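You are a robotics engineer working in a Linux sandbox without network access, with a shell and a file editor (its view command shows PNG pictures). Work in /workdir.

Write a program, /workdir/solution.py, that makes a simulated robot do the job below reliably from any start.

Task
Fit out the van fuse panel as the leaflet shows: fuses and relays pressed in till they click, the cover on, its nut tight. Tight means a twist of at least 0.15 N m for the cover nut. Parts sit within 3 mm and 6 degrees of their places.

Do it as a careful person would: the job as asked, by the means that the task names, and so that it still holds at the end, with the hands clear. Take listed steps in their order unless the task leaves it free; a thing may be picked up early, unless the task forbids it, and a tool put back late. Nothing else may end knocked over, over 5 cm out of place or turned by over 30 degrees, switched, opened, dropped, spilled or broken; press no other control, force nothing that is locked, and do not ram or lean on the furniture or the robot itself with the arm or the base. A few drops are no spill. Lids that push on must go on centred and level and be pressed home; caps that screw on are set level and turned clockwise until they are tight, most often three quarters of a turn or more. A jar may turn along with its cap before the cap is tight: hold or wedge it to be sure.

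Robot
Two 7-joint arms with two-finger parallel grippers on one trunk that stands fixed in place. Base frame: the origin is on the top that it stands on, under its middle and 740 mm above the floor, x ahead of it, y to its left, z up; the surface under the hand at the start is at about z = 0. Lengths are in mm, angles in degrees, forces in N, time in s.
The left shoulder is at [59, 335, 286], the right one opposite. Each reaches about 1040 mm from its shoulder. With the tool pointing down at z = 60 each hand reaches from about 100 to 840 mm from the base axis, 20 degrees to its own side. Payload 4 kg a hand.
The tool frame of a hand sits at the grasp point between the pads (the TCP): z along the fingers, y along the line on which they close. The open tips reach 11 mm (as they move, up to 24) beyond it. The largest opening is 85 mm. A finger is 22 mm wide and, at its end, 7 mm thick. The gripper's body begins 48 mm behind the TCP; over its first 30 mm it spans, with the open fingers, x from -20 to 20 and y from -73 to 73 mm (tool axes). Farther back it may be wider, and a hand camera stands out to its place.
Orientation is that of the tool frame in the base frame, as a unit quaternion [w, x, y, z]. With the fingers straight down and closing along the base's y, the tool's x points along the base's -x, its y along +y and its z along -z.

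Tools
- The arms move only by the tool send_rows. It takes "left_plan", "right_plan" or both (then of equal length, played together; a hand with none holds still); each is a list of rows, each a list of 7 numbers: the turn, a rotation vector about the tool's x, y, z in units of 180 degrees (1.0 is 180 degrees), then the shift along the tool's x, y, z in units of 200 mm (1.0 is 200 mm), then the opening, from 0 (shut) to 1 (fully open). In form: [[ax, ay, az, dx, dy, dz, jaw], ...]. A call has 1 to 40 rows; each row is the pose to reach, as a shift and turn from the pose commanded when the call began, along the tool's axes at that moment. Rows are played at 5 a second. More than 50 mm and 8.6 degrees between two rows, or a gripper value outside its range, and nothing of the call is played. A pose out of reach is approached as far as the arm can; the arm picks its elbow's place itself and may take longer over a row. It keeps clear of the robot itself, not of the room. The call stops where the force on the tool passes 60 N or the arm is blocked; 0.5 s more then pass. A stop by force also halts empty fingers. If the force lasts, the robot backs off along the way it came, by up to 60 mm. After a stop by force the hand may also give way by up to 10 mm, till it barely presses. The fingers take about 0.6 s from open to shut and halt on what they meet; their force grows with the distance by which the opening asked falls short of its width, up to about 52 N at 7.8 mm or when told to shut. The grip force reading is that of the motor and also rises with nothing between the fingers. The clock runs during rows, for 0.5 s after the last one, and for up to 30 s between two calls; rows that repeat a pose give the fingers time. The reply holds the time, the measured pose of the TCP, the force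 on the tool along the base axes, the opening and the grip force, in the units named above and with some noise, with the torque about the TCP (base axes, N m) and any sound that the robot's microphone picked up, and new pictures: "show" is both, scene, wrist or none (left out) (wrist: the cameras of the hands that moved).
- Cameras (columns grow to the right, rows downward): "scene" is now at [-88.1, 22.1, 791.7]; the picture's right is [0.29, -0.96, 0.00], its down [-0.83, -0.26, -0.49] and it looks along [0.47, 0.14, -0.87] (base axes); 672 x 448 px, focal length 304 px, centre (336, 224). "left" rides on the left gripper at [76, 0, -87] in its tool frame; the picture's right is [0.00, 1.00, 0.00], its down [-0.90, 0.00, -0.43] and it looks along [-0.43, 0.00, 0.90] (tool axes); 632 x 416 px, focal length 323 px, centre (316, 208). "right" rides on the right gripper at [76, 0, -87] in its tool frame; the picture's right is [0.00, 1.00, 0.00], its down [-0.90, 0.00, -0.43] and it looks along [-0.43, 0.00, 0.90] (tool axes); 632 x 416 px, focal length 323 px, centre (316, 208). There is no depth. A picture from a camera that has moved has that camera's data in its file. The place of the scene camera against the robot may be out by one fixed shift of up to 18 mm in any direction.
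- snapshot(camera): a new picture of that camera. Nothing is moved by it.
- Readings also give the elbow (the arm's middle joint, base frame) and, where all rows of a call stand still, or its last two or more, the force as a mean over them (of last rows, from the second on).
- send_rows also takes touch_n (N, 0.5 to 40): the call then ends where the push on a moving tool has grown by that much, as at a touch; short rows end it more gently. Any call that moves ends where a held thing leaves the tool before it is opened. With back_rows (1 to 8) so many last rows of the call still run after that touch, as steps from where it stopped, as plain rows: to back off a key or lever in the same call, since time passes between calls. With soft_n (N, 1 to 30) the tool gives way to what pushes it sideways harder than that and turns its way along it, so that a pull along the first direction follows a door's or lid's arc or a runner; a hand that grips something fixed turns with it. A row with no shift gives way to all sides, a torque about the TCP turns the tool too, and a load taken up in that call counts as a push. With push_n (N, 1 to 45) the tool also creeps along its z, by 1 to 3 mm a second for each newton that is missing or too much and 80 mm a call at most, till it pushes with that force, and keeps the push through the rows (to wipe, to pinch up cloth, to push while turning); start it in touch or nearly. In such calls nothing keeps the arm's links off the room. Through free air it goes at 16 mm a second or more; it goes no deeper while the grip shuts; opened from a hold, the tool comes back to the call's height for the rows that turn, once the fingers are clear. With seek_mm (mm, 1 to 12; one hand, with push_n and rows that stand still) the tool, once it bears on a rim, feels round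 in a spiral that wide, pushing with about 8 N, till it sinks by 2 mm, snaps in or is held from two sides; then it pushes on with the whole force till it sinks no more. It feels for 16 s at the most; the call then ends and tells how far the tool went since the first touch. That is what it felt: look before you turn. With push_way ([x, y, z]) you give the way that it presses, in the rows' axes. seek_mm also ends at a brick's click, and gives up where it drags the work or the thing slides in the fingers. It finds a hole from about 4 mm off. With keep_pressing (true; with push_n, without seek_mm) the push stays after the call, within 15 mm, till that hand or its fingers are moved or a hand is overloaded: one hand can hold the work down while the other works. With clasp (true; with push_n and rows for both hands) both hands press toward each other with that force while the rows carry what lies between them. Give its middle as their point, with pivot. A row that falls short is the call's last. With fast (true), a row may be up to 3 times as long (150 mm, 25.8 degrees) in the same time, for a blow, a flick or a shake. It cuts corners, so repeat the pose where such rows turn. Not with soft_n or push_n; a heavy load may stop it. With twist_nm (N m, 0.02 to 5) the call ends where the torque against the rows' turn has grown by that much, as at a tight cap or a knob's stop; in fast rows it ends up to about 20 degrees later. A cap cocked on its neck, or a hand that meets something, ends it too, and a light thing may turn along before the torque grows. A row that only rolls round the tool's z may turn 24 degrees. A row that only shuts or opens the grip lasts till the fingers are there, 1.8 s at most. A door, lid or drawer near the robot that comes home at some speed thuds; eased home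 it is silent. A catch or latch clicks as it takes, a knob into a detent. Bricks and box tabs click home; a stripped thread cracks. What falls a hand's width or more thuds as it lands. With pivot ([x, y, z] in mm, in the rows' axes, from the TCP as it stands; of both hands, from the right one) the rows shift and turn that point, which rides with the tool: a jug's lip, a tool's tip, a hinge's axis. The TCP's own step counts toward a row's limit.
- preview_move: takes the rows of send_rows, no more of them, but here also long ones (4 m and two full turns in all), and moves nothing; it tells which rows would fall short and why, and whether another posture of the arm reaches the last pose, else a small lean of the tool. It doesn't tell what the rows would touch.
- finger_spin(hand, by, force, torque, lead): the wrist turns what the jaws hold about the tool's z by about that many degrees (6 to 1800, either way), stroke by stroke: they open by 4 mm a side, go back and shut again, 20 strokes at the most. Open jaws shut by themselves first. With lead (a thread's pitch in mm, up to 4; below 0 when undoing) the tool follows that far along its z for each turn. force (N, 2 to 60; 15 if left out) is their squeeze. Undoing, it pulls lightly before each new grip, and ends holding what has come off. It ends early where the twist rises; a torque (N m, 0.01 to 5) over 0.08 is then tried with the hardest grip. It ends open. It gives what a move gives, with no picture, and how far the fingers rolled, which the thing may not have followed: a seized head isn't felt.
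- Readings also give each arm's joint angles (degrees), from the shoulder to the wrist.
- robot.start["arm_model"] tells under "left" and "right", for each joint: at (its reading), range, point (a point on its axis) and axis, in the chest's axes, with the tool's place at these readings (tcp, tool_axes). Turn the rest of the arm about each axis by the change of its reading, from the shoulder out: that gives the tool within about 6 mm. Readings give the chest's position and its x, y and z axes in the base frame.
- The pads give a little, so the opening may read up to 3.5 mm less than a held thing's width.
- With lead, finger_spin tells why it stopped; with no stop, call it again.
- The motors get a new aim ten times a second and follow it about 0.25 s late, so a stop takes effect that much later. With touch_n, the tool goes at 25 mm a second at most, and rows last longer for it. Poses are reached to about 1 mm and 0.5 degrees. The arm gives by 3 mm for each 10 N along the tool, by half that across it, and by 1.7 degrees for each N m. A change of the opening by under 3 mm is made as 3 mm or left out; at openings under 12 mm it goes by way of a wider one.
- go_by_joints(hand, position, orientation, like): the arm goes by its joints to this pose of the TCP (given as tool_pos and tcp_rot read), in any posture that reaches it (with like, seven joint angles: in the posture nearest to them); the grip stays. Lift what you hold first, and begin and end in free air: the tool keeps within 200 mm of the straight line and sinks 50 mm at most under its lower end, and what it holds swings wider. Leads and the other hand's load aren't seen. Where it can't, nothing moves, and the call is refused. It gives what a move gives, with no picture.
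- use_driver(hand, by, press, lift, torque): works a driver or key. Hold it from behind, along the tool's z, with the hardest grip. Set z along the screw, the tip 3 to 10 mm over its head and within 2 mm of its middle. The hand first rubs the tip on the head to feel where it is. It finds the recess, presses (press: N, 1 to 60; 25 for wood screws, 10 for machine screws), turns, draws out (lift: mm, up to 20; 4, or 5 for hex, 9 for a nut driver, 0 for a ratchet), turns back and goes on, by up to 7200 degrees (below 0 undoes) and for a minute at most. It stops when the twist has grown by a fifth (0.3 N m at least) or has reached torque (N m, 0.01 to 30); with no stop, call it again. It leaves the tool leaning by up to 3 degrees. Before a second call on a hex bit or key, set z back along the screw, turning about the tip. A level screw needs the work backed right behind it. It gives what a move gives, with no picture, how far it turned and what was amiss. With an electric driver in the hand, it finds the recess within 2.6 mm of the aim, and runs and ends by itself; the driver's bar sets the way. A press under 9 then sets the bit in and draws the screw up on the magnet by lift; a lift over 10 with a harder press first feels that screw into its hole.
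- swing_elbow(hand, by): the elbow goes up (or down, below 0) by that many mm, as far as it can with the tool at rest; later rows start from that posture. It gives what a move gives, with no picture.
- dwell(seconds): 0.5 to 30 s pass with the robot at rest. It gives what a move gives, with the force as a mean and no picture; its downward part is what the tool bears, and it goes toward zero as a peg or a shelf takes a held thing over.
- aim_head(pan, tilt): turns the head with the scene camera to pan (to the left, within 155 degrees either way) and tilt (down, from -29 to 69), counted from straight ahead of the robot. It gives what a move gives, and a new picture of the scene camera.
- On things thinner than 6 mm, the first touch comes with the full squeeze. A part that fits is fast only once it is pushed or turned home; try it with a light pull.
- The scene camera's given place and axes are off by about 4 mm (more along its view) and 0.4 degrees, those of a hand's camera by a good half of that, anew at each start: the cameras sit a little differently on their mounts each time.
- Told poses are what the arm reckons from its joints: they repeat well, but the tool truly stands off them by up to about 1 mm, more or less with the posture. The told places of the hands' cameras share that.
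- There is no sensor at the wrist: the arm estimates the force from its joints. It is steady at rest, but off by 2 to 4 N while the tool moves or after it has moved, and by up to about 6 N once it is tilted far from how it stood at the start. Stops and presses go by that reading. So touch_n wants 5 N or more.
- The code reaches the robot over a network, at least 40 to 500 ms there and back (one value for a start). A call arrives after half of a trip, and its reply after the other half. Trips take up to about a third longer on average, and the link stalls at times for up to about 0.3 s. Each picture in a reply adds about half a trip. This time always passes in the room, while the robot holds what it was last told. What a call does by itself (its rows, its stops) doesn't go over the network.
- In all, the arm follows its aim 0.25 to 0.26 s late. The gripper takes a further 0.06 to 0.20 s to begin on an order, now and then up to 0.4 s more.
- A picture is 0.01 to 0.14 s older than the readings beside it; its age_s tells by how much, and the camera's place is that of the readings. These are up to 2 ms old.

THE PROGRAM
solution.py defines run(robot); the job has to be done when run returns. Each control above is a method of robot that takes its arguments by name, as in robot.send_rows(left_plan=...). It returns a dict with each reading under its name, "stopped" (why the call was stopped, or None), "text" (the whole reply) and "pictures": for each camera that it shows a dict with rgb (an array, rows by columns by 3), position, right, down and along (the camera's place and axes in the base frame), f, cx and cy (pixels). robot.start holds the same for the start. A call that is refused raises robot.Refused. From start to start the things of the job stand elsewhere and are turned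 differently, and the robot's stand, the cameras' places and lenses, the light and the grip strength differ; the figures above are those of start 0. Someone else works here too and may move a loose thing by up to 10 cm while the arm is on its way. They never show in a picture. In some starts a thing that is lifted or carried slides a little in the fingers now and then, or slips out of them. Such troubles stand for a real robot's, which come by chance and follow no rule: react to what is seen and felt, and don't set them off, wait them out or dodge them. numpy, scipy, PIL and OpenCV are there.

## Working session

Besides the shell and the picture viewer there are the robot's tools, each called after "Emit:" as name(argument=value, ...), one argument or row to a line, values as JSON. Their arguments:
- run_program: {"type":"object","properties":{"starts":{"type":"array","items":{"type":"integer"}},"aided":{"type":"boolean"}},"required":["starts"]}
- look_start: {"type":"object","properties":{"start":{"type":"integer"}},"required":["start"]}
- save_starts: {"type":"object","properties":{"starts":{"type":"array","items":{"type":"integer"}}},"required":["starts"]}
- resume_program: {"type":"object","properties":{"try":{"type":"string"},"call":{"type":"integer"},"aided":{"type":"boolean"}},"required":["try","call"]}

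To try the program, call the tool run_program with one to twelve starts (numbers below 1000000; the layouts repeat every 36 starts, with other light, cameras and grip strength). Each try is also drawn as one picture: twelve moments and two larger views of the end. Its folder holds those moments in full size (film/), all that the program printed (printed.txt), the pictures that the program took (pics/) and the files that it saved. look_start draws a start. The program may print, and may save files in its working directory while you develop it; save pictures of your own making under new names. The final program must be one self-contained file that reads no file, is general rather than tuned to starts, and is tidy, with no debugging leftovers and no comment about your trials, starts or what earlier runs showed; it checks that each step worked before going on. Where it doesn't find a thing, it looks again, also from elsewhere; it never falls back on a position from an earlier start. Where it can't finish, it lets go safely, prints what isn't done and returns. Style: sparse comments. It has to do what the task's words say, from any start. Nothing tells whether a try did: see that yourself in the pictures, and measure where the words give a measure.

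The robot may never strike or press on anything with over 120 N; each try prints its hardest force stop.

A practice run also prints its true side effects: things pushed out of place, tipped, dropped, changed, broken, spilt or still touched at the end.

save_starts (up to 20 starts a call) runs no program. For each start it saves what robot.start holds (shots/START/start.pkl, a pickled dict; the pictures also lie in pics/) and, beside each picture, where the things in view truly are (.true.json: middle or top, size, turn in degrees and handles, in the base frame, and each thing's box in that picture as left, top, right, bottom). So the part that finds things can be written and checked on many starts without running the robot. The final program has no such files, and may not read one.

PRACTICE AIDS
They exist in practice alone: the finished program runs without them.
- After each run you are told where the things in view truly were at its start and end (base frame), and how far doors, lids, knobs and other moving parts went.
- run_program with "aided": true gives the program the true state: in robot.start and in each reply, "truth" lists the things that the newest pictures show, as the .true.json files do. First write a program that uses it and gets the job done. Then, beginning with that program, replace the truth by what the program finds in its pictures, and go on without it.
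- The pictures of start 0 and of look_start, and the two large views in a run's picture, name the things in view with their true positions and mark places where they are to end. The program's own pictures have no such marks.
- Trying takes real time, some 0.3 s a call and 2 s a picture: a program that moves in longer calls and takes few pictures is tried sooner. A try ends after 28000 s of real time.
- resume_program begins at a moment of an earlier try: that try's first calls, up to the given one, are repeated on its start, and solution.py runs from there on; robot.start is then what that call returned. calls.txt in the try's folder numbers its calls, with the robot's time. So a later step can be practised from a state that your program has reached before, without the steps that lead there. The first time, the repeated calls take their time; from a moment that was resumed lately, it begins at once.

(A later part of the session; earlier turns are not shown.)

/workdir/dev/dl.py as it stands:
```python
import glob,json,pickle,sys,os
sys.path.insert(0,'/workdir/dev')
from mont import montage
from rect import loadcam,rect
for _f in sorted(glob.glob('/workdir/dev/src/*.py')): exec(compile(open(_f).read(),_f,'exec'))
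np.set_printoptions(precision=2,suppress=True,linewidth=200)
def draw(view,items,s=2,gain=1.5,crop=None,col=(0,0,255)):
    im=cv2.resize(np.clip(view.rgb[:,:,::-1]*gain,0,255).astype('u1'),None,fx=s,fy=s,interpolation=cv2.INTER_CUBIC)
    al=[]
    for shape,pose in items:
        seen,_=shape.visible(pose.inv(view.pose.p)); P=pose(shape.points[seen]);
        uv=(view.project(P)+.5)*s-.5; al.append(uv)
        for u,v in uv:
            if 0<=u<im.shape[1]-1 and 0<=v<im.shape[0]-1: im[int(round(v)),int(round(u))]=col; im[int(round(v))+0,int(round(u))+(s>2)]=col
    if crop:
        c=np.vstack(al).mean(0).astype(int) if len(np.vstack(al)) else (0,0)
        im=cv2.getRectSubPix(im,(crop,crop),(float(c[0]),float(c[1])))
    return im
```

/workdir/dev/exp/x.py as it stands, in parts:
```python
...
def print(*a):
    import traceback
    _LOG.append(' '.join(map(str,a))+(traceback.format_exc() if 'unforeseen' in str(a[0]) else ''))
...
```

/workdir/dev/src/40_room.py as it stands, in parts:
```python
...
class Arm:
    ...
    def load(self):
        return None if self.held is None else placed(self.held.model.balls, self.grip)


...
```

```bash
cd /workdir/dev; cat src/80_job.py
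```

```text
# The leaflet's steps: what goes where along the panel.
STEPS = [("yellow fuse", -72), ("green fuse", -48), ("yellow fuse", -24), ("orange fuse", 24), ("red fuse", 48),
         ("blue fuse", 72), ("relay", -112), ("relay", 112), ("cover", 0), ("nut", 0)]
# Height when seated, how far above that it stops if it misses its hole, the play that frees it from the fingers,
# and the forces with which the fingers can push it.
Fit = collections.namedtuple("Fit", "height rim play forces")
FITS = {FUSE: Fit(POCKET_FLOOR + 10.65, 12.7, 4.3, (33, 33)), RELAY: Fit(POCKET_FLOOR + 12.5, 11, 6, (33, 38, 38)),
        COVER: Fit(LEDGE, 18, 14, ()), NUT: Fit(STUD_TOP - 3, 10, 9, ())}
NUT_WIDTH, NUT_TWIST, NUT_LEAD = 24.4, 0.3, 1.0
PATIENCE = 3000  # seconds for one step
USELESS = 400  # the cost of a grip that serves only to lay a part elsewhere


def seats(model, x):
    """The places of a part in the panel's frame that count as the same."""
    return [flat(x, 0, yaw, FITS[model].height) for yaw in range(0, 360, 30 if model is NUT else 180)]


def grasps(thing):
    """Tool poses that take a resting thing, each with a cost and the width between the pads."""
    model, pose = thing.model, thing.pose
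    heights = pose(np.clip(model.corners, -40, 40))[:, 2]
    axes = {COVER: [Y, Z], NUT: [turn(Z, yaw) @ X for yaw in range(0, 180, 30)] + [Z]}.get(model, [X, Y, Z])
    shifts = {COVER: (20, 40), NUT: (6,)}.get(model, (5, 10, 14))
    tilts = range(-30, 31, 15) if model is COVER else range(-60, 61, 15)
    for axis in axes:
        closing, extent = pose.R @ axis, model.corners @ axis
        if abs(closing[2]) > 0.6:
            continue
        middle = pose(model.body.middle + axis * ((extent.max() + extent.min()) / 2 - model.body.middle @ axis))
        level = unit(np.cross(closing, Z))
        down = np.cross(closing, level)
        lows = sorted({max(heights.min() + 1, heights.max() - depth) for depth in (18, 10)})
        length = np.ptp(pose(model.body.corners()) @ level)
        for tilt, shift, low in itertools.product(tilts, (0, *shifts, *np.negative(shifts)), lows):
            a = np.radians(tilt)
            way = np.cos(a) * down + np.sin(a) * level
            tip = middle + (shift + 11 * np.sign(a) * (np.cos(a) - np.cos(2 * a))) * level
            tip += down * (low + 11 * abs(np.sin(a)) + 7 * abs(closing[2]) - middle[2]) / down[2]
            cost = 0.7 * abs(tilt) + 45 * abs(shift) / shifts[-1] + 4 * (low - lows[0]) + 60 * abs(closing[2])
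            if abs(shift) < length / 2 + 4:
                for side in (closing, -closing):
                    yield cost, frame(tip, way, side).back(tip_reach(np.ptp(extent))), np.ptp(extent)


def head_grips(model, tilt):
    """Grips from the head's side, by which a part can be set in."""
    overlap = {FUSE: 9, RELAY: 11, NUT: 10, COVER: 18}[model]
    sides, shifts = ((Y, -Y), (-70, -35, 35, 70)) if model is COVER else ((X, -X, Y, -Y), (0,))
    for side, shift, a in itertools.product(sides, shifts, np.radians(sorted({tilt, -tilt}))):
        level = np.cross(side, Z)
        height = model.body.half[2] - overlap + 5 * abs(np.sin(a))
        tip = model.body.middle + height * Z + (shift + 8 * np.sin(a)) * level
        yield frame(tip, np.sin(a) * level - np.cos(a) * Z, side).back(tip_reach(2 * abs(model.body.half @ side))).inv


def squeeze(model, width):
    """The opening to ask for: the cover is held lightly."""
    return width - 3 if model is COVER else 0


def hands_apart(model, given, taken):
    """Whether a second hand can take this grip while the first holds the thing by that."""
    first, second = Room(hand_blocks(Pose(), span(model, given))), given * taken.inv
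    skin = second(hand_skin(round(span(model, taken) + 12)))
    balls = placed(WRIST_BALLS, second)
    return first.gap(np.vstack([skin, skin - 25 * second.R[:, 2]]), 10).min() > 1.5 \
        and (first.gap(balls[:, :3]) - balls[:, 3]).min() > 8


def laying_turn(model, grip, width):
    """The tool's turn that lays a thing most nearly at rest with the wrist off the table, and its lowest point."""
    flips = [np.eye(3), turn(Z, 180)] + [turn(X, a) for a in {NUT: (180,), COVER: (90, 180, 270)}.get(model, ())]
    points, options = np.vstack([grip(model.corners), hand_skin(round(width))]), []
    for flip, most in itertools.product(flips, range(50, -1, -10)):
        R = model.rests[0][0] @ flip @ grip.R.T
        excess = max(0, np.degrees(np.arccos(np.clip(-R[2, 2], -1, 1))) - most)
        R = turn(np.cross(R[:, 2], -Z) + 1e-9, excess) @ R
        lowest = (points @ R[2]).min()
        if (WRIST_BALLS[:, :3] @ R[2] - WRIST_BALLS[:, 3]).min() > lowest + 12:
            options.append((excess + R[2, 2], R, lowest))
    return min(options, key=lambda option: option[0])[1:]


class Fitter(Mover):
    """Does the job. `slot` is the place along the panel that is being fitted, `hint` where its part was last known."""

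    def __init__(self, robot):
        super().__init__(robot)
        self.slot, self.hint = None, None

    def seatings(self, arm, thing, grip):
        """The strokes that put the thing, held by this grip, into its seat; each has the seat for its index."""
        model, room = thing.model, self.room(thing)
        opening, lift = span(model, grip) + FITS[model].play, (100 if model is COVER else 80) * Z
        ends = [(seat, self.panel.pose * seat * grip.inv) for seat in seats(model, self.slot)]
        ends = [(seat, end, hand_gap(room, end, opening, lift)) for seat, end in ends if end.R[2, 2] < -0.66]
        ends = [(seat, end, 10 * max(0, 2 - gap) + 100 * (end.R[2, 2] > -0.8)) for seat, end, gap in ends if gap > -1]
        pairs = [(end.shifted(lift), end) for _, end, _ in ends]
        found = [stroke._replace(cost=stroke.cost + ends[stroke.index][2], index=ends[stroke.index][0])
                 for stroke in self.strokes(arm, pairs, opening, placed(model.balls, grip), thing)]
        return sorted(found, key=lambda stroke: stroke.cost)

    def taker_grips(self, taker, thing):
        """The most upright grips by which this hand could set the thing in, each with its cost."""
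        for tilt in (0, 15, 30) if thing.model is not COVER or self.tumbled else ():
            grips = [(strokes[0].cost + tilt, grip) for grip in head_grips(thing.model, tilt)
                     if (strokes := self.seatings(taker, thing, grip))]
            if grips:
                return grips
        return []

    def plan_pick(self, thing):
        """The best stroke for picking the thing up, with the opening for its index."""
        room, best = self.room(thing), None
        ready = {arm: self.taker_grips(self.other(arm), thing) for arm in self.arms}
        candidates = list(grasps(thing))
        for least, most in ((0, 25), (25, 50), (50, 999)):
            if best and best.cost < least + 130:
                break
            clear = []
            for cost, end, width in candidates:
                for play in (14, 6) if least <= cost < most else ():
                    gap = hand_gap(room, end, min(width + play, FULL_OPEN), -80 * end.R[:, 2])
                    if gap > 1.5:
                        clear.append((cost + 4 * (14 - play) + 4 * max(0, 2.4 - gap), end, width + play))
                        break
            for arm in self.arms:
                found = self.strokes(arm, [(end.back(80), end) for _, end, _ in clear], max(arm.width, 44), None, thing)
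                for stroke in sorted(cheapest(found), key=lambda s: s.cost + clear[s.index][0]):
                    cost, grip = stroke.cost + clear[stroke.index][0], stroke.end.inv * thing.pose
                    if best and cost >= best.cost:
                        break
                    ways = [0.4 * max(0, way.cost - 50) + 80 * (way.end.R[2, 2] > -0.8)
                            for way in self.seatings(arm, thing, grip)]
                    cost += min(ways or [20 + 0.4 * extra for extra, taken in ready[arm]
                                         if hands_apart(thing.model, grip, taken)], default=USELESS)
                    if not best or cost < best.cost:
                        best = stroke._replace(cost=cost, index=clear[stroke.index][2])
        return best

    def reluctance(self, thing):
        """Of like parts, one that lies on the panel comes first, one that is only dimly seen last."""
        return 300 * max(0, 0.4 - thing.sharp * thing.fit) - 500 * (Room(self.panel.blocks()).gap(thing.pose.p) < 25)

    def pick(self, name):
        hover = None
        for _ in self.tries(10):
            self.find(name, self.hint)
            plans = [(self.plan_pick(thing), thing) for thing in self.named(name)[:3]]
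            plan, thing = min(plans, key=lambda p: p[0].cost + self.reluctance(p[1]) if p[0] else 1e9)
            self.hint = thing.pose.p
            if name == "cover" and self.tumbled and not thing.studied:
                plan = None
            there = plan and hover and hover.arm is plan.arm and np.abs(plan.q_start - plan.arm.q).max() < 45 \
                and np.less(hover.start.apart(plan.start), (35, 32)).all()
            if there and (thing.sure or thing.studied):
                return self.grasp(plan, thing)
            if plan and not there:
                self.goto(plan)
                self.notice(self.look(plan.arm))
                hover = plan
            elif thing.studied:
                thing.studied = False
                break
            else:
                self.study(name, thing.pose.p)
                hover = None
        raise Failed(f"there is no way to take the {name}")

    def grasp(self, plan, thing):
        arm, grip = plan.arm, plan.end.inv * thing.pose
        width, thing.studied = span(thing.model, grip), False
        self.move(arm, plan.start, plan.end.back(45), jaw=plan.index, step=12, hold=0)
        self.move(arm, plan.end, step=5, touch_n=10)
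        if arm.pose.apart(plan.end)[0] < 3:
            self.move(arm, jaw=squeeze(thing.model, width), hold=3)
            arm.held, arm.grip = thing, arm.pose.inv * thing.pose
            arm.grip.p[1] = grip.p[1]
            if arm.holds():
                self.move(arm, arm.aim.shifted(10 * Z), plan.start, step=10)
                return
            arm.held = None
            self.move(arm, jaw=plan.index, hold=3)
        self.move(arm, plan.start, step=12)
        raise Failed(f"the {thing.name} wasn't where the fingers went")

    def plan_meeting(self, giver, grips):
        """The giver's stroke to where the other hand can take the thing by one of these grips."""
        taker, thing = self.other(giver), giver.held
        side = np.sign(giver.chain.points[0, 1])
        upright = frame((0, 0, 0), Z, np.cross(Z, giver.grip.R[2] + 0.01 * X)).R.T
        best, load = (np.inf, None), np.vstack([giver.load(), giver.load() + (0, 0, 60, 0)])
        turns = [turn(Z, yaw - 90 * side) @ turn(Y, lean) @ upright
                 for yaw, lean in grid((-60, -30, 0, 30, 60), (30, 55, 85))]
        for z, enough in ((150, 170), (260, 230), (380, np.inf)):
            places = [Pose((x, y, z), R) for x, y in grid((240, 340, 440), (-110, 0, 110)) for R in turns]
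            pairs = [(end.back(60), end) for end in (place * giver.grip.inv for place in places)]
            gives = cheapest(self.strokes(giver, pairs, giver.width + 14, load, dip=40))[:45]
            for extra, grip in grips:
                pairs = [(end.back(60), end) for end in (places[give.index] * grip.inv for give in gives)]
                for take in self.strokes(taker, pairs, span(thing.model, grip) + 12, dip=40):
                    cost = extra + take.cost + gives[take.index].cost
                    if cost < best[0] and self.arms_apart(gives[take.index], take):
                        best = cost, gives[take.index]
            if best[0] < enough:
                return best[1]
        raise Failed("the hands can't meet")

    @staticmethod
    def arms_apart(one, other):
        a, b = (s.arm.balls([s.q_start, s.q_end]).transpose(1, 0, 2) for s in (one, other))
        return min(ball_gap(p[:ARM_END].reshape(-1, 4), q.reshape(-1, 4)) for p, q in ((a, b), (b, a))) > 25

    def hand_over(self, giver, grips):
        taker, thing = self.other(giver), giver.held
        give = self.plan_meeting(giver, grips)
        self.goto(give._replace(start=give.end, q_start=give.q_end))
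        self.gauge(giver)
        grips = [(extra, grip) for extra, grip in grips if hands_apart(thing.model, giver.grip, grip)]
        opening = max([span(thing.model, grip) + 12 for _, grip in grips], default=0)
        ends = [thing.pose * grip.inv for _, grip in grips]
        takes = self.strokes(taker, [(end.back(60), end) for end in ends], opening)
        takes.sort(key=lambda take: take.cost + grips[take.index][0])
        take = next((take for take in takes if self.arms_apart(give, take)), None)
        if not take:
            raise Failed(f"the {thing.name} lies awry in the hand")
        grip = grips[take.index][1]
        width = span(thing.model, grip)
        self.travel(take)
        self.move(taker, take.end.back(25), jaw=width + 12, step=10, hold=3)
        self.move(taker, take.end, step=5, touch_n=10)
        if taker.pose.apart(take.end)[0] < 3 and giver.holds():
            self.move(taker, jaw=squeeze(thing.model, width), hold=3)
            if max(taker.jaw + 1.5, width - 3) < taker.width < width + 3:
                giver.held, taker.held, taker.grip = None, thing, grip
                self.move(giver, jaw=giver.width + 14, hold=3)
                self.move(giver, give.start, step=12)
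                return
            self.move(taker, jaw=width + 12, hold=3)
        self.move(taker, take.start, step=12)
        raise Failed(f"the {taker.name} hand didn't get the {thing.name}")

    def insert(self, stroke, troubles):
        arm, thing = stroke.arm, stroke.arm.held
        fit = FITS[thing.model]
        self.goto(stroke)
        seat = self.panel_in(self.gauge(arm)) * stroke.index
        home, opening = seat * arm.grip.inv, arm.width + fit.play
        if hand_gap(self.room(), home, opening, 60 * Z) < -1.5 or home.apart(stroke.end)[1] > 20:
            raise Failed(f"the {thing.name} lies awry in the hand")
        self.move(arm, home.shifted(stroke.start.p - stroke.end.p), step=12, hold=0)
        self.move(arm, home.shifted((fit.rim + 9) * Z), step=5, touch_n=12)
        self.keep(arm)
        if arm.pose.p[2] > home.p[2] + fit.rim + 12 or not self.enter(arm, home, fit, 4 + 1.5 * troubles):
            if thing.model is COVER:
                if self.tumbled and arm.pose.p[2] > home.p[2] + fit.rim + 7:  # with its roof down, it stops high
                    arm.grip = arm.grip * rolled(180)
                self.tumbled = True
            self.move(arm, arm.pose.shifted(25 * Z), stroke.start, step=8)
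            raise Failed(f"the {thing.name} didn't go home")
        self.move(arm, jaw=opening, hold=3)
        arm.held, thing.pose = None, seat
        self.move(arm, arm.aim.shifted(25 * Z), step=10)
        thing.fitted = not fit.forces or self.snapped or self.press(arm, thing)
        self.move(arm, stroke.start, step=12)
        if not thing.fitted:
            raise Failed(f"the {thing.name} doesn't click")

    def enter(self, arm, home, fit, seek):
        """Lower the held thing into its seat, feeling for the way in if need be; tells whether it has found it."""
        self.snapped = False
        self.move(arm, home, step=2, touch_n=7)
        mouth = home.p[2] + np.clip(arm.pose.p[2] - home.p[2] - 2.2, fit.rim - 3.5, fit.rim - 1.2)
        for options in ({"hold": 7}, {"hold": 4, "seek_mm": seek}):
            if arm.pose.p[2] > mouth and not self.snapped:
                self.push(arm, 21 if fit.forces else 7, **options)
        inside = arm.pose.p[2] < mouth
        for newtons in (8, 11):
            if inside and not fit.forces and arm.pose.p[2] > home.p[2] + 2.5:
                rocked = [Pose(arm.aim.p, turn(Z, 0.7 * k) @ arm.aim.R) for k in (0, 1, 2, 1, 0, -1, -2, -1, 0)]
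                self.push(arm, newtons, *rocked, hold=5)
        self.drive(arm, fit.forces if inside else ())
        if inside and arm.held.model is NUT:
            self.move(arm, arm.aim.shifted(-5 * Z), step=1, touch_n=6)
            if arm.pose.p[2] < home.p[2] - 3.2:  # with its collar up, the nut slips past the thread
                arm.grip = frame(arm.grip.p, -arm.grip.R[:, 2], Y)
                return False
        return self.snapped or inside if fit.forces else arm.pose.p[2] < home.p[2] + 2.5

    def drive(self, arm, forces, more=0):
        """Press with one force after the other till it clicks, giving way and stirring to free a jam; then ease off."""
        shift = np.zeros(3)
        for k, newtons in enumerate(forces):
            if not self.snapped:
                step = 0.25 * arm.force * (1, 1, 0) * (k > 0)
                ring = [arm.aim.shifted(step + 2 * turn(Z, a) @ X) for a in range(0, 361, 30) if k]
                self.push(arm, newtons, *ring, arm.aim.shifted(step), hold=4 if k else 8)
                shift += step
        if more and not self.snapped:
            self.move(arm, arm.aim.shifted(-GIVE * more * Z), step=1, hold=3)
        if arm.force[2] > 6:
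            self.push(arm, 3, arm.aim.shifted(-shift), hold=6)

    def feel(self, arm, point):
        """Come down on the point with shut fingers until they touch; gives the tool's height for the point itself."""
        R = arm.aim.R
        end = Pose(point - R @ (-11 * np.clip(5 * R[2, 0], -1, 1), 0, tip_reach(0)), R)
        self.move(arm, end.shifted(16 * Z), jaw=0, step=10, hold=4)
        self.move(arm, end.shifted(-3 * Z), step=2, touch_n=8)
        return end.p[2]

    def press(self, arm, thing):
        """Press a fuse or relay home by its head; tells whether it is."""
        for more in (0, 9):
            home = self.feel(arm, thing.pose(thing.model.body.half * Z))
            if arm.pose.p[2] < home - 2:
                return False
            self.drive(arm, (45, 45), more)
            height = arm.pose.p[2] - home
            self.move(arm, arm.pose.shifted(15 * Z), step=8)
            if self.snapped:
                return True
        return abs(height) < 1

    def layings(self, arm, opening):
        """Strokes that lay the held thing on a free spot, first those where the hands reach it well."""
        model, grip, room = arm.held.model, arm.grip, self.room()
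        R, lowest = laying_turn(model, grip, arm.width)
        reach = cdist(self.cells, [a.foot[0].p * (1, 1, 0) for a in self.free])
        costs = (np.maximum(340 - reach, 0) + np.maximum(reach - 600, 0)).sum(1) + 0.1 * norm(self.cells - arm.pose.p)
        costs += 4 * np.maximum(85 - room.gap(self.cells + 8 * Z), 0) + 4 * np.maximum(90 - self.inset(self.cells), 0)
        costs += 100 * np.maximum(0.6 - self.seen, 0) + 300 * (norm(self.cells - self.hint) < 60)
        for _ in range(25):
            spot, ends = self.cells[costs.argmin()], []
            costs[norm(self.cells - spot) < 50] = np.inf
            for yaw in range(0, 360, 30 if model is not COVER else 15):
                turned = turn(Z, yaw) @ R
                end = Pose(spot - (turned @ grip.p) * (1, 1, 0) + (1.5 - lowest) * Z, turned)
                balls = placed(model.balls, end * grip)
                if (room.gap(balls[:, :3]) - balls[:, 3]).min() > 4 and self.inset(balls).min() > 45 \
                        and hand_gap(room, end, opening + 10, -80 * turned[:, 2]) > 1.5:
                    ends.append(end)
            yield from cheapest(self.strokes(arm, [(end.back(80), end) for end in ends], opening, arm.load()))

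    def put_down(self, arm):
        """Lay the held thing on the table, if possible so that it can be taken from there to its seat."""
        thing, grip, opening = arm.held, arm.grip, min(arm.width + 14, FULL_OPEN)
        options = []
        for stroke in itertools.islice(self.layings(arm, opening), 40):
            plan = self.plan_pick(Thing(thing.name, thing.model, stroke.end * grip))
            options.append((plan.cost if plan else np.inf, stroke))
            if min(cost for cost, _ in options) < 100 + 8 * len(options):
                break
        if not options:
            raise Failed(f"there is no room to put the {thing.name} down")
        stroke = min(options, key=lambda option: option[0])[1]
        self.goto(stroke)
        self.notice(self.look(arm))
        room, balls = self.room(), placed(thing.model.balls, stroke.end * grip)
        if (room.gap(balls[:, :3]) - balls[:, 3]).min() < 0 or hand_gap(room, stroke.end, opening, 0 * Z) < 1:
            raise Failed("the spot isn't free")
        self.move(arm, stroke.end.back(25), step=12, hold=0)
        self.move(arm, stroke.end, step=3, touch_n=8)
        self.move(arm, jaw=opening, hold=3)
        arm.held, thing.sharp, self.hint = None, 0.3, thing.pose.p
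        self.move(arm, stroke.start, step=12)

    def lose(self, arm):
        """Look for a thing that has left the hand."""
        thing, self.hint = arm.held, arm.held.pose.p * (1, 1, 0)
        self.things.remove(thing)
        arm.held, self.seen[:], self.refuted, self.guesses = None, 0, [], [(thing.name, self.hint)]
        self.tumbled |= thing.model is COVER
        number = len(self.named(thing.name)) + 1
        self.move(arm, jaw=60, hold=3)
        self.notice(self.look(arm))
        self.notice(self.look())
        self.find(thing.name, self.hint, number)

    def fit(self, name, slot):
        self.slot, self.hint, self.misses, troubles = slot, self.panel.pose.p, [], 0
        self.deadline = self.clock + PATIENCE
        for _ in self.tries(40):
            arm = next((arm for arm in self.arms if arm.held), None)
            try:
                if arm and not arm.holds():
                    self.call("dwell", seconds=1.5)
                if arm is None:
                    self.pick(name)
                elif arm.width < arm.jaw + 1.5:
                    self.lose(arm)
                elif troubles > (0 if name == "cover" and arm.grip.R[2, 2] < -0.5 else 2) or not arm.holds():
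                    self.put_down(arm)
                    if slot:
                        self.study(name, self.panel.pose((slot, 0, BLOCK_TOP)))
                elif strokes := self.seatings(arm, arm.held, arm.grip):
                    return self.insert(strokes[0], troubles)
                elif grips := [(extra, grip) for extra, grip in self.taker_grips(self.other(arm), arm.held)
                               if hands_apart(arm.held.model, arm.grip, grip)]:
                    self.hand_over(arm, grips)
                    if name == "cover":
                        self.put_down(self.other(arm))
                else:
                    self.put_down(arm)
                troubles = 0
            except Failed as trouble:
                print(f"{trouble}; trying again")
                troubles += 1
                self.misses.append(self.attempt)
                if troubles % 3 == 0:
                    self.scan()
        raise Stuck(f"the {name} couldn't be fitted")

    def plan_turning(self, nut):
        """The best stroke down to the nut, with the angle by which the hand can roll from there for its index."""
        ends = [Pose(nut.pose.p + (tip_reach(NUT_WIDTH) - 3) * Z, turn(Z, yaw) @ DOWN) for yaw in range(0, 360, 30)]
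        room, options = self.room(nut), []
        for arm in self.arms:
            found = self.strokes(arm, [(end.back(70), end) for end in ends], 40, None, nut)
            Q, R, good, sweeps = np.array([s.q_end for s in found]), np.array([s.end.R for s in found]), True, 0
            for angle in range(15, 166, 15) if found else ():
                Q, reached = arm.chain.settle(Q, ends[0].p, R @ turn(Z, angle), 3)
                good &= reached & (arm.chain.slack(Q) > 8) & (room.clearance(arm.balls(Q)[:, :WRIST_END]) > 8)
                sweeps += 15 * good
            options += [s._replace(cost=s.cost - sweeps[k], index=int(sweeps[k]) - 15) for k, s in enumerate(found)]
        options = [stroke for stroke in options if stroke.index >= 30]
        if not options:
            raise Failed("no hand can turn the nut")
        return min(options, key=lambda s: s.cost)

    def tighten(self, nut):
        stroke = self.plan_turning(nut)
        arm, sweep = stroke.arm, stroke.index
        self.goto(stroke, [(*stroke.end((0, 0, -120)), 125)])
        stud = self.panel_in(self.look(arm))(STUD_TOP * Z)
        end = Pose((*stud[:2], stroke.end.p[2]), stroke.end.R)
        self.move(arm, end.back(25), jaw=38, step=12, hold=2)
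        self.move(arm, end, step=4, touch_n=10)
        try:
            for turned in range(0, 3600, sweep):
                if arm.width < 30:
                    self.move(arm, jaw=38, hold=2)
                self.move(arm, end.back(-min(NUT_LEAD * turned / 360, 5)), jaw=38)
                reply = self.call("finger_spin", hand=arm.name, by=sweep, force=20, torque=NUT_TWIST, lead=NUT_LEAD)
                arm.aim, stop = arm.pose, reply["stopped"]
                if arm.width < NUT_WIDTH - 5:
                    self.things.remove(nut)
                    self.seen[:], self.refuted = 0, []
                    raise Failed("the nut has come off")
                if stop:
                    break
            self.move(arm, jaw=40, hold=3)
            self.move(arm, arm.aim.shifted(25 * Z), step=12)
            if "twist" not in (stop or "") or self.feel(arm, stud) + 2 < arm.pose.p[2]:
                raise Failed("the nut isn't tight on the cover")
        finally:
            self.move(arm, arm.pose.shifted(60 * Z), step=12)

    def secure(self):
        for _ in range(4):
            if not any(thing.name == "nut" and thing.fitted for thing in self.things):
                self.fit("nut", 0)
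            try:
                return self.tighten(next(thing for thing in self.things if thing.name == "nut" and thing.fitted))
            except Failed as trouble:
                print(f"{trouble}; trying again")
                self.misses.append(self.attempt)
        raise Stuck("the nut couldn't be tightened")

    def retire(self):
        """Let go of whatever is held and take the hands clear."""
        for arm in self.arms:
            for _ in range(4):
                try:
                    if arm.held:
                        self.put_down(arm)
                    self.park(arm, np.array([(*self.panel.pose.p, 200)]))
                    break
                except Failed as trouble:
                    print(trouble)
                    self.misses.append(self.attempt)


def run(robot):
    fitter = Fitter(robot)
    left = [f"{name} at {slot} mm" if slot else name for name, slot in STEPS] + ["tightening the nut"]
    try:
        fitter.survey()
        for step in STEPS:
            fitter.fit(*step)
            left.pop(0)
        fitter.secure()
        left.pop(0)
    except (Failed, Stuck) as trouble:
        print(trouble)
    except Exception as error:
        print(f"unforeseen trouble: {error!r}")
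    if fitter.named("panel"):
        fitter.retire()
    print("Not done: " + ", ".join(left) if left else "The panel is fitted out.")
```

```bash
cd /workdir/dev; cat t25.py; echo ------; cat t27.py; echo -----; cat t28.py; echo ----; cat data.py; echo; cat ed.py mkx.sh p.py q.sh sheet.py
```

```text
from t21 import *
import t21
_climb=climb
rng=np.random.default_rng(int(sys.argv[1]))
for run in sys.argv[2:]:
    try: R,V,i,good,fixes=survey_views(run)
    except Exception as e: print(run,'skip',repr(e)[:50]); continue
    D=R.D; out=[]; t=time.process_time()
    for k in range(3):
        R.at(i); D.head.shift=np.zeros(3); shares.clear()
        off=(rng.uniform(-20,20),rng.uniform(-7,7),rng.uniform(-1.5,1.5))
        dl.climb=(lambda views,*a:(good*flat(*off),0,0) if views[0].arm else _climb(views,*a)) if k else _climb
        ok=D.calibrate(V); d=good.inv*D.panel.pose
        s=np.array(shares[:-1]); second=s[s<s.max()-0.02].max(initial=0)
        out.append(f"{'' if ok else 'X'}{norm(d.p):.1f}/{max(a.lens.fix.apart(f)[0] for a,f in zip(D.arms,fixes[1:])):.1f}/h{D.head.fix.p[2]-fixes[0].p[2]:.0f}/{shares[-1]:.2f}({(s>s.max()-0.02).sum()},{second:.2f})"+(str(np.round(off)) if norm(d.p)>1 else ''))
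    print(run,len(V),' '.join(out),f'{(time.process_time()-t)/3:.0f}s',flush=True)
------
from t21 import *
R,V,i,good,fixes=survey_views(sys.argv[1]); D=R.D
R.at(i); D.head.shift=np.zeros(3); D.calibrate(V)
print(D.panel.pose.p,yaw_of(D.panel.pose.R[:,0]),[(a.lens.fix.p,np.degrees(a.lens.fix.rotvec)) for a in D.arms])
ims=[]
for k,v in enumerate(V):
    s0=t_s=snap([v],PANEL.outline,D.panel.pose,on_flat(.01,.01),(2,))[1]
    p,s=snap([v],PANEL.outline,D.panel.pose,on_flat(4,1),(8,6,4,3,2,2)); d=D.panel.pose.inv*p
    print(k,v.arm and v.arm.name,v.n,f'share {s0:.2f} free {s:.2f}',d.p[:2],np.degrees(d.rotvec[2]).round(2),'age',R.rec[k]['pic'].get('age_s'))
    if v.arm and k>2: ims.append(draw(v,[(PANEL.outline,D.panel.pose)],s=1))
cv2.imwrite('/workdir/view/a.png',np.vstack([np.hstack(ims[:3]),np.hstack(ims[3:6])]))
-----
from t21 import *
R,V,i,good,fixes=survey_views(sys.argv[1]); D=R.D
R.at(i); P=flat(315.02,250.99,-134.95)
for v in V: v.mask()
rng=np.random.default_rng(0); sp=np.array([3, 3, 5, 0.006, 0.006, 0.006])
for arm in D.arms:
    W=[v for v in V if v.arm is arm]; out=[]; t=time.process_time()
    for k in range(40):
        b=rng.normal(size=6)*sp*bool(k)
        x,s=align([(PANEL.outline,v) for v in W],lambda x:[(v.pose*Pose().nudged(b+x)).inv*P for v in W],sp,(10,8,6,4,3,2,2))
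        out.append((s,b+x))
    print(arm.name,'from zero %.2f'%out[0][0],np.sort([o[0] for o in out]).round(2),time.process_time()-t)
    s,x=max(out,key=lambda o:o[0]); print(s,x[:3],np.degrees(x[3:]))
----
from dl import *
exec(open('/workdir/dev/exp/common.py').read())
def load(s):
    st=pickle.load(open(f'/workdir/shots/{s}/start.pkl','rb'))
    T={c:json.load(open(f'/workdir/shots/{s}/pics/000_{c}.true.json'))['things'] for c in ('scene','left','right')}
    allt={}
    for c in T:
        for t in T[c]: allt[(t['name'],tuple(t['centre']))]=t
    return st,T,list(allt.values())
def panel_guess(things):
    h=[t for t in things if t['name']=='fuse holder']; r=[t for t in things if t['name']=='relay holder']
    return h,r
class Rob:
    class Refused(Exception): pass
def setup(s,cls=None):
    S,T,A=load(s); r=Rob(); r.start=S; D=(cls or Scene)(r)
    V=[D.view(S['pictures'][c],a) for c,a in zip(('scene','left','right'),[None]+D.arms)]
    return D,V,[true_thing(t) for t in A]
def yawerr(a,b,sym): return (yaw_of(a)-yaw_of(b)+sym/2)%sym-sym/2
def boxes(im,v,things,col,s=1):
    for t in things:
        bs=t.model.boxes
        if t.model is LEAFLET: segs=[(np.array((x,y,0.)),np.array((x,38,265.))) for x in(-210,210) for y in(-96,96)]+[(np.array((-210,y,z)),np.array((210,y,z))) for y,z in((96,0.),(-96,0.),(38,265.))]
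        else: segs=[e[:2] for b in (bs if t.model in(FUSE,RELAY) else [t.model.body]) for e in b.edges()]
        for a,b in segs:
            P=t.pose(np.array([a,b]))
            if v.pose.inv(P)[:,2].min()<20: continue
            uv=((v.project(P)+.5)*s-.5)*16
            cv2.line(im,*[tuple(int(c) for c in np.clip(u,-99999,99999)) for u in uv],col,1,cv2.LINE_AA,4)
    return im
def pic(v,s=1): return cv2.resize(np.clip(v.colour[:,:,::-1]*110,0,255).astype('u1'),None,fx=s,fy=s,interpolation=cv2.INTER_CUBIC)
MODELS={**{k:v[0] for k,v in SMALL.items()},**{k:v[0] for k,v in LARGE.items()}}
class Replay:
    def __init__(self,run,cls=None):
        d=(glob.glob(f'/workdir/runs/{run}')+glob.glob(f'/workdir/runs/{run}*'))[0]; self.s=int(d.split('start')[-1]); self.rec=pickle.load(open(d+'/records.pkl','rb'))
        r=Rob(); r.start=load(self.s%36)[0]; self.D=(cls or Fitter)(r)
    def at(self,i,fixes=None):
        r=self.rec[i]; D=self.D; D.things=[]
        for t in r['things']:
            x=Thing(t['name'],MODELS[t['name']],Pose(*t['pose']),t['sharp'],t['fit']); x.fitted=t['fitted']; x.studied=t.get('studied',False); D.things.append(x)
        for l,f in zip([D.head]+[a.lens for a in D.arms],fixes or r['fixes']): l.fix=Pose(*f)
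        D.head.shift=r.get('shift',np.zeros(3))
        for a,s in zip(D.arms,r['arms']):
            a.q,a.pose,a.width=s['q'],Pose(*s['pose']),s['width']; a.aim=a.pose; a.held=None if s['held'] is None else D.things[s['held']]; a.grip=s['grip'] and Pose(*s['grip'])
        if r['table'] is not None and D.cells is None and i>5:
            D.table=r['table']; D.cells=CELLS[D.inset(CELLS)>0]; D.seen=np.zeros(len(D.cells))
        D.slot=r['slot']; pic=dict(r['pic']); pic['rgb']=cv2.imdecode(pic['rgb'],1)
        v=D.view(pic,r['arm'] and D.arms[HANDS.index(r['arm'])]); v.truth=r['truth']; v.n=r['n']; v.raw=Pose(pic['position'],v.told.R); return v

def sub(f,a,b):
    f='/workdir/dev/src/'+{'10':'10_base','20':'20_see','30':'30_models','40':'40_room','50':'50_drive','60':'60_scene','70':'70_reach','80':'80_job'}[str(f)]+'.py'
    s=open(f).read(); assert s.count(a)==1,(f,a,s.count(a)); open(f,'w').write(s.replace(a,b))
def between(f,a,b,new):
    f='/workdir/dev/src/'+{'10':'10_base','20':'20_see','30':'30_models','40':'40_room','50':'50_drive','60':'60_scene','70':'70_reach','80':'80_job'}[str(f)]+'.py'
    s=open(f).read(); assert s.count(a)==1,(f,a,s.count(a)); i=s.index(a); j=s.index(b,i+1) if b else len(s); open(f,'w').write(s[:i]+new+s[j:])
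#!/bin/bash
# mkx.sh body... -> debug build with these bodies
cd /workdir/dev/exp; (cat d1_nomain.py; for b in "$@"; do cat ${b}_body.py; done; sed -n '/^_run=run/,$p' d1.py) > x.py; ../mk.sh x; python3 -m py_compile /workdir/solution.py
import sys,re,glob
d=sys.argv[1]+('' if 'start' in sys.argv[1] else '*'); f=(glob.glob(f'/workdir/runs/{d}/log.txt')+glob.glob(f'/workdir/runs/{d}/printed.txt'))[0]
last=None; out=[]
for l in open(f):
    l=l.rstrip(); m=re.search(r'\| hardest press of base, trunk or arm so far: (\d+) N',l)
    new=m and m.group(1)!=last
    if m: last=m.group(1)
    l=re.sub(r'\| hardest press of base, trunk or arm so far: \d+ N ?','',l); l=re.sub(r'\| stops so far: \d+(, the hardest at \d+ N)? ?','',l)
    l=l.replace(' (the readings are from after the stop); the commanded pose is now the measured one','')
    if new: l+=f' <<<PRESS {last}'
    if '   . ' in l and not new and '|' not in l and 'push_n' not in l: continue
    if len(sys.argv)>2 and re.search(sys.argv[2],l): continue
    print(l[:210])
#!/bin/bash
# q.sh run [width] : terse log
python3 /workdir/dev/p.py $1 'park|panel_in|width|look_at|fix|finger_spin|hand_over|insert (l|r)|done|LOSE|something fell;|studied False|\]        [a-z ]+\[[^]]*\] up \[[^]]*\] sharp [0-9.]+ fit [0-9.]+ (d|no)|push_n|touch$|gauge [a-z]+ w' | awk '/FIT/{f=1} f' | sed -E 's/ +/ /g; s/ sharp [0-9.]+//; s/; trying again//' | cut -c1-${2:-130} | uniq -c | sed -E 's/^ +1 //'
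import sys
from PIL import Image, ImageDraw
run=sys.argv[1]; fs=sys.argv[2:]
n=3 if len(fs)>4 else 2
W=Image.new('RGB',(632*n,416*((len(fs)+n-1)//n)))
for i,f in enumerate(fs):
    im=Image.open(f'/workdir/runs/{run}/pics/{f}.png').convert('RGB').resize((632,416)); ImageDraw.Draw(im).text((5,5),f,fill='yellow'); W.paste(im,(632*(i%n),416*(i//n)))
W.save('/workdir/view/a.png')
```

```bash
cd /workdir/dev; export OMP_NUM_THREADS=1 OPENBLAS_NUM_THREADS=1; ls /workdir/runs/044_start21; sed -n 1,30p /workdir/runs/044_start21/calls.txt | cut -c1-250; cat t21.py; python3 t27.py 044_start21
```

```text
calls.txt
film
film.png
log.txt
pics
printed.txt
records.pkl
solution.py
swings.pkl
1 7.7 s go_by_joints
2 14.1 s go_by_joints
3 18.8 s go_by_joints
4 18.9 s snapshot
5 28.7 s go_by_joints
6 28.8 s snapshot
7 31.5 s go_by_joints
8 31.5 s snapshot
9 35.9 s go_by_joints
10 39.1 s go_by_joints
11 40.9 s go_by_joints
12 42.4 s go_by_joints
13 44.1 s go_by_joints
14 46.6 s go_by_joints
15 48.8 s go_by_joints
16 53.0 s go_by_joints
17 55.5 s go_by_joints
18 58.9 s go_by_joints
19 58.9 s snapshot
20 68.6 s go_by_joints
21 68.7 s snapshot
22 72.3 s go_by_joints
23 75.7 s go_by_joints
24 75.8 s snapshot
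25 75.9 s snapshot
26 94.7 s go_by_joints
27 94.8 s snapshot
28 97.4 s go_by_joints
29 97.6 s snapshot
30 99.8 s send_rows
from data import *
from t20 import swap
import time
def survey_views(run,own=None):
    R=Replay(run)
    idx=[i for i,r in enumerate(R.rec) if 'survey' in r['stack'] and 'study' not in r['stack'] and not np.any(r['fixes'][1][0]) and not np.any(r['fixes'][2][0])]
    if own:
        for i,f in enumerate('000_scene 000_left 000_right 007_left 010_left 012_left 027_right 030_right 034_right 035_scene'.split()): swap(R,i,own,f)
    V=[R.at(i) for i in idx]; last=R.rec[-1]
    good=Pose(*[t for t in last['things'] if t['name']=='panel'][0]['pose'])
    return R,V,idx[-1],good,[Pose(*f) for f in last['fixes']]
shares=[]
_align=align
def align(*a):
    x,s=_align(*a)
    if len(x)==24: shares.append(s)
    return x,s
import dl; dl.align=align
if __name__=='__main__':
  rng=np.random.default_rng(1)
  for run in sys.argv[2:]:
    own=None
    if run=='own': run,own='047_start110','046_start110'
    R,V,i,good,fixes=survey_views(run,own); D=R.D
    out=[]; t=time.process_time()
    for k in range(int(sys.argv[1])):
        R.at(i); p0=D.panel.pose
        if k: D.panel.pose=good*flat(rng.uniform(-20,20),rng.uniform(-12,12),rng.uniform(-3,3))
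        D.head.shift=np.zeros(3)
        shares.clear(); ok=D.calibrate(V); d=good.inv*D.panel.pose
        out.append(f"{'' if ok else 'X'}{norm(d.p):.1f}/{max(a.lens.fix.apart(f)[0] for a,f in zip(D.arms,fixes[1:])):.1f}/{max(shares or [0]):.2f}")
    print(run,len(V),'first',(good.inv*p0).p[:2].round(0),' '.join(out),f'{(time.process_time()-t)/int(sys.argv[1]):.1f}s',flush=True)
[315.02 250.99  -0.01] -134.94977620241792 [(array([-1.1 ,  0.08, -3.04]), array([-0.1 , -0.23,  0.24])), (array([-1.68,  5.69,  6.55]), array([ 0.92, -0.03,  0.35]))]
0 None 0 share 0.90 free 0.90 [0.03 0.04] -0.05 age 0.037
1 left 0 share 0.97 free 0.97 [-0.2   0.01] 0.04 age 0.027
2 right 0 share 0.88 free 0.89 [-0.17  0.03] -0.18 age 0.046
3 left 4 share 0.93 free 0.90 [ 0.13 -0.1 ] 0.0 age 0.04
4 left 6 share 0.94 free 0.94 [ 0.1  -0.24] 0.06 age 0.035
5 left 8 share 0.98 free 0.98 [-0.14  0.02] -0.05 age 0.05
6 right 19 share 0.74 free 0.79 [2.04 0.1 ] 0.06 age 0.036
7 right 21 share 0.29 free 0.40 [-1.13  0.77] 0.11 age 0.034
8 right 24 share 0.78 free 0.86 [-3.11  0.01] 0.08 age 0.031
9 None 25 share 0.89 free 0.89 [-0.11 -0.19] 0.1 age 0.028
```

View /workdir/view/a.png

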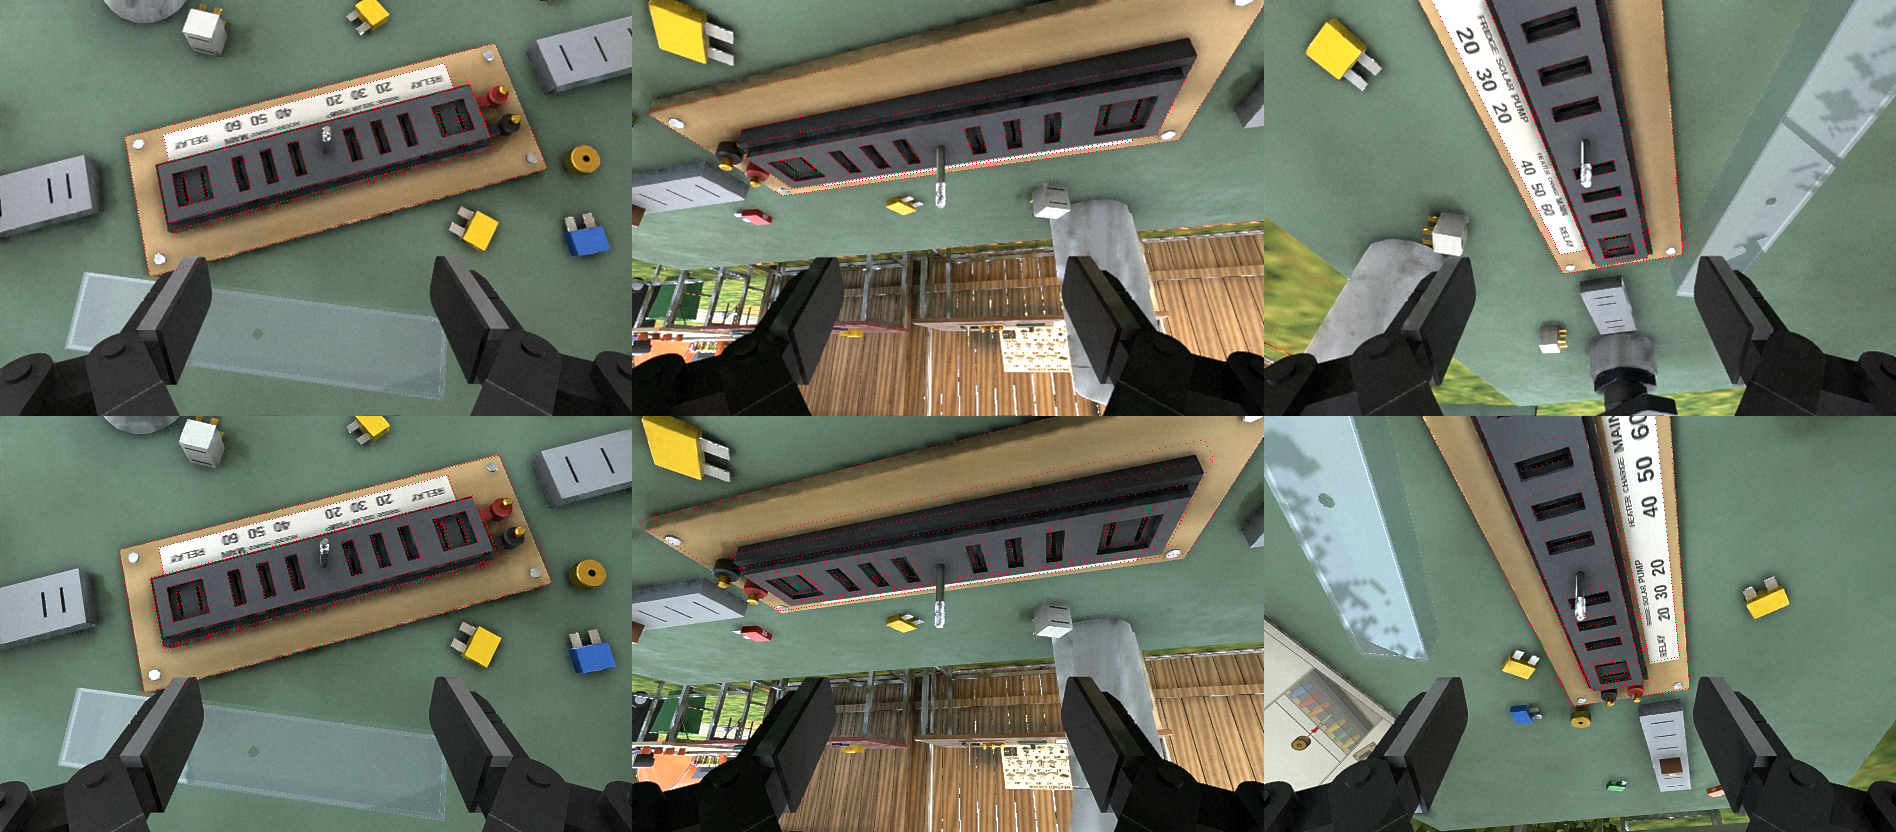

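```bash
cd /workdir/dev; head -60 /workdir/runs/044_start21/log.txt | cut -c1-260; python3 - <<'E'
import pickle,numpy as np
np.set_printoptions(precision=2,suppress=True,linewidth=200)
rec=pickle.load(open('/workdir/runs/044_start21/records.pkl','rb'))
for i in range(10):
    r=rec[i]; print(i,r['arm'],r['n'],[ (np.round(a['q'],1),np.round(a['pose'][0],1)) for a in r['arms']][1 if r['arm']=='right' else 0], r['pic']['position'])
E
```

```text
[0 0s] look_at [308.81 249.8   34.  ]
[0 0s] park right
[4 19s] look_at [308.81 249.8   34.  ]
[6 29s] look_at [308.81 249.8   34.  ]
[8 32s] look_at [308.81 249.8   34.  ]
[8 32s] park left
[19 59s] look_at [308.81 249.8   34.  ]
[21 69s] look_at [308.81 249.8   34.  ]
[25 76s] STUDY cover [340.02 101.82   0.  ]
[25 76s] look_at [340.02 101.82   6.  ]
[27 95s]        cover [341.29 103.16   0.  ] up [0. 0. 1.] sharp 0.81 fit 0.87 studied True d [0.29 2.16 0.  ] yaw 0.6
[27 95s]    truth [([341.0, 101.0, 18.0], 0)]
[27 95s] survey cpu 24.77226148 panel [314.26 252.11   0.  ] -134.69690148472256
[27 95s]    fix [ 5.09  3.92 -6.15] [ 0.   -0.22 -0.64]
[27 95s]    fix [-4.52  3.91 -2.03] [0.77 0.3  0.36]
[27 95s]    fix [-1.77 -3.27  2.96] [-0.58  0.15  0.24]
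[27 95s]        panel [314.26 252.11   0.  ] up [-0. -0.  1.] sharp 0.46 fit 0.91 no truth
[27 95s]        leaflet [617.26  10.21   0.  ] up [0. 0. 1.] sharp 0.18 fit 0.75 d [-8.74 -7.79  0.  ] yaw 1.6
[27 95s]        fuse holder [538.87 528.57   0.  ] up [0. 0. 1.] sharp 0.77 fit 0.58 d [1.87 5.57 0.  ] yaw 0.3
[27 95s]        relay holder [107.77  92.53   0.  ] up [0. 0. 1.] sharp 0.74 fit 0.68 d [1.77 0.53 0.  ] yaw -0.1
[27 95s]        cover [341.29 103.16   0.  ] up [0. 0. 1.] sharp 0.81 fit 0.87 d [0.29 2.16 0.  ] yaw 0.6
[27 95s]        blue fuse [551.75 305.42   4.45] up [1. 0. 0.] sharp 0.77 fit 0.94 d [1.59 3.21 0.  ] yaw -1.5
[27 95s]        yellow fuse [278.79 414.65   4.45] up [1. 0. 0.] sharp 1.02 fit 0.86 d [0.31 3.8  0.  ] yaw 0.8
[27 95s]        yellow fuse [464.84 266.36   4.45] up [1. 0. 0.] sharp 0.94 fit 0.93 d [0.49 3.36 0.  ] yaw 0.2
[27 95s]        nut [518.96 370.72   7.  ] up [0. 0. 1.] sharp 0.77 fit 1.00 d [1.96 4.72 0.  ] yaw 28.7
[27 95s]        relay [153.41 305.17  14.  ] up [1. 0. 0.] sharp 0.85 fit 0.95 d [-0.01  0.49  0.  ] yaw -0.7
[27 95s]        orange fuse [612.98 701.15   4.45] up [1. 0. 0.] sharp 0.71 fit 0.93 d [-2.6   0.33  0.  ] yaw 0.8
[27 95s]        red fuse [418.64 539.35   4.45] up [1. 0. 0.] sharp 0.69 fit 0.60 d [-2.36  9.26  0.  ] yaw -9.2
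[27 95s]        relay [  0.87 125.47  14.  ] up [1. 0. 0.] sharp 0.65 fit 0.60 d [2.1  2.02 0.  ] yaw -99.9
[27 95s]        green fuse [680.64 534.78   4.45] up [1. 0. 0.] sharp 0.65 fit 0.60 d [-5.46  2.03  0.  ] yaw 0.9
[27 95s] === FIT cover 0
[29 97s] grasp cover right cost 0 tilt 0 open 70 sharp 0.94 fit 0.82 up [0. 0. 1.] [341.3  101.67   0.  ] d [0.3  0.67 0.  ] yaw 0.6
[33 106s]    width 56.2
[33 106s] SIDE 42 46
something fell; trying again
[40 121s] LOSE right [392.7   48.82 147.24] panel frame [ 89.02 198.71 147.47]
[43 123s] STUDY cover [392.7   48.82   0.  ]
[43 123s] look_at [392.7   48.82   6.  ]
[46 129s] look_at [392.7   48.82   6.  ]
[46 129s] look_at [392.7   48.82   6.  ]
[46 129s]        cover [385.23  67.66   0.  ] up [ 0. -0.  1.] sharp 0.85 fit 0.98 studied True d [1.23 2.66 0.  ] yaw 0.1
[46 129s]    truth [([384.0, 65.0, 18.0], 0)]
[50 144s] grasp cover right cost 0 tilt 0 open 70 sharp 0.85 fit 0.98 up [ 0. -0.  1.] [385.23  67.66   0.  ] d [1.23 2.66 0.  ] yaw 0.1
[54 153s]    width 56.2
[54 153s] insert right
[57 156s] gauge right w 56.2 | true shift [-2.49  1.08  0.1 ] down [-0.   -0.01  1.  ]
[57 156s] panel_in [0. 0. 0.] 0.0
[60 164s]    . send_rows right {'touch_n': 7} p [315.3 253.   72.2] F [ 4.   4.3 -0.6] w 56.2 | stopped in row 14 (right hand): touch
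[61 168s]    . send_rows right {'push_n': 8} p [315.3 253.3  64.4] F [2.5 1.7 4.6] w 56.2 | 
[61 168s] enter True 0.096077977136801 [([313.0, 249.0, 144.0], 0)]
[64 174s]    done
[64 174s] === FIT nut 0
[66 180s] grasp nut right cost 22 tilt 30 open 39 sharp 1.61 fit 0.86 up [0. 0. 1.] [515.73 368.83   7.  ] d [-1.27  2.83  0.  ] yaw -59.9
[70 192s]    width 24.3
[70 192s] insert right
[72 195s] panel_in [ 0.17 -0.12  0.  ] -0.33
[76 204s]    . send_rows right {'touch_n': 6} p [316.4 245.3  95.5] F [2.1 1.  0.4] w 24.3 | stopped in row 5 (right hand): touch
[76 204s] enter True 0.20721762181037207 [([315.0, 250.0, 155.0], 1)]
[79 208s]    done
[79 208s] tighten
0 None 0 (array([ -29.8,   23. ,   14.8,   84.9,   -6. ,   72.8, -134.7]), array([417.5, 626.1, 269.8])) [-92.2  32.8 791.8]
1 left 0 (array([ -29.8,   23. ,   14.8,   84.9,   -6. ,   72.8, -134.7]), array([417.5, 626.1, 269.8])) [341.6 627.4 356.4]
2 right 0 (array([ 51.7,  26.7,   1.1,  75.3,  -0.6,  78.1, 129.6]), array([371.4,  57. , 286.9])) [296.5  56.9 374.5]
3 left 4 (array([  59.5,   41.3,   32.4,   89.9,   -2.5,   85.3, -147. ]), array([361.4, 157.8, 171.9])) [356.2 168.  286.5]
4 left 6 (array([57.2, 43. , 29.4, 96.2, -0.1, 80.4, 31.4]), array([341.8, 192. , 141.7])) [399.3  94.3 159.4]
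5 left 8 (array([ 41.5,  24.4,  50.9, 119.5, -27.5,  65.5,  -4.3]), array([327.5, 260.6, 158.4])) [412.9 311.3 217.2]
6 right 19 (array([ 41.3,  39. ,   2.3,  88.4, -46.2,  56.1, 108.3]), array([362.3, 158.1, 171.4])) [357.6 167.7 286.4]
7 right 21 (array([ 42.5,  43.1,   0.2,  90.1, -53.9,  51.3, -65.3]), array([342.4, 192.1, 141.5])) [399.9  93.7 159.6]
8 right 24 (array([  56.5,   44. ,  -32.5,   79.4, -136.1,  -56.6,  -72.5]), array([289.6, 238.8, 159.4])) [204.3 189.5 218.4]
9 None 25 (array([-88.8,  27.3, 131.8, 125.8, -20.6,  74.3,  49.8]), array([-150.2,  300.4,  260.4])) [-92.2  32.8 791.8]
```

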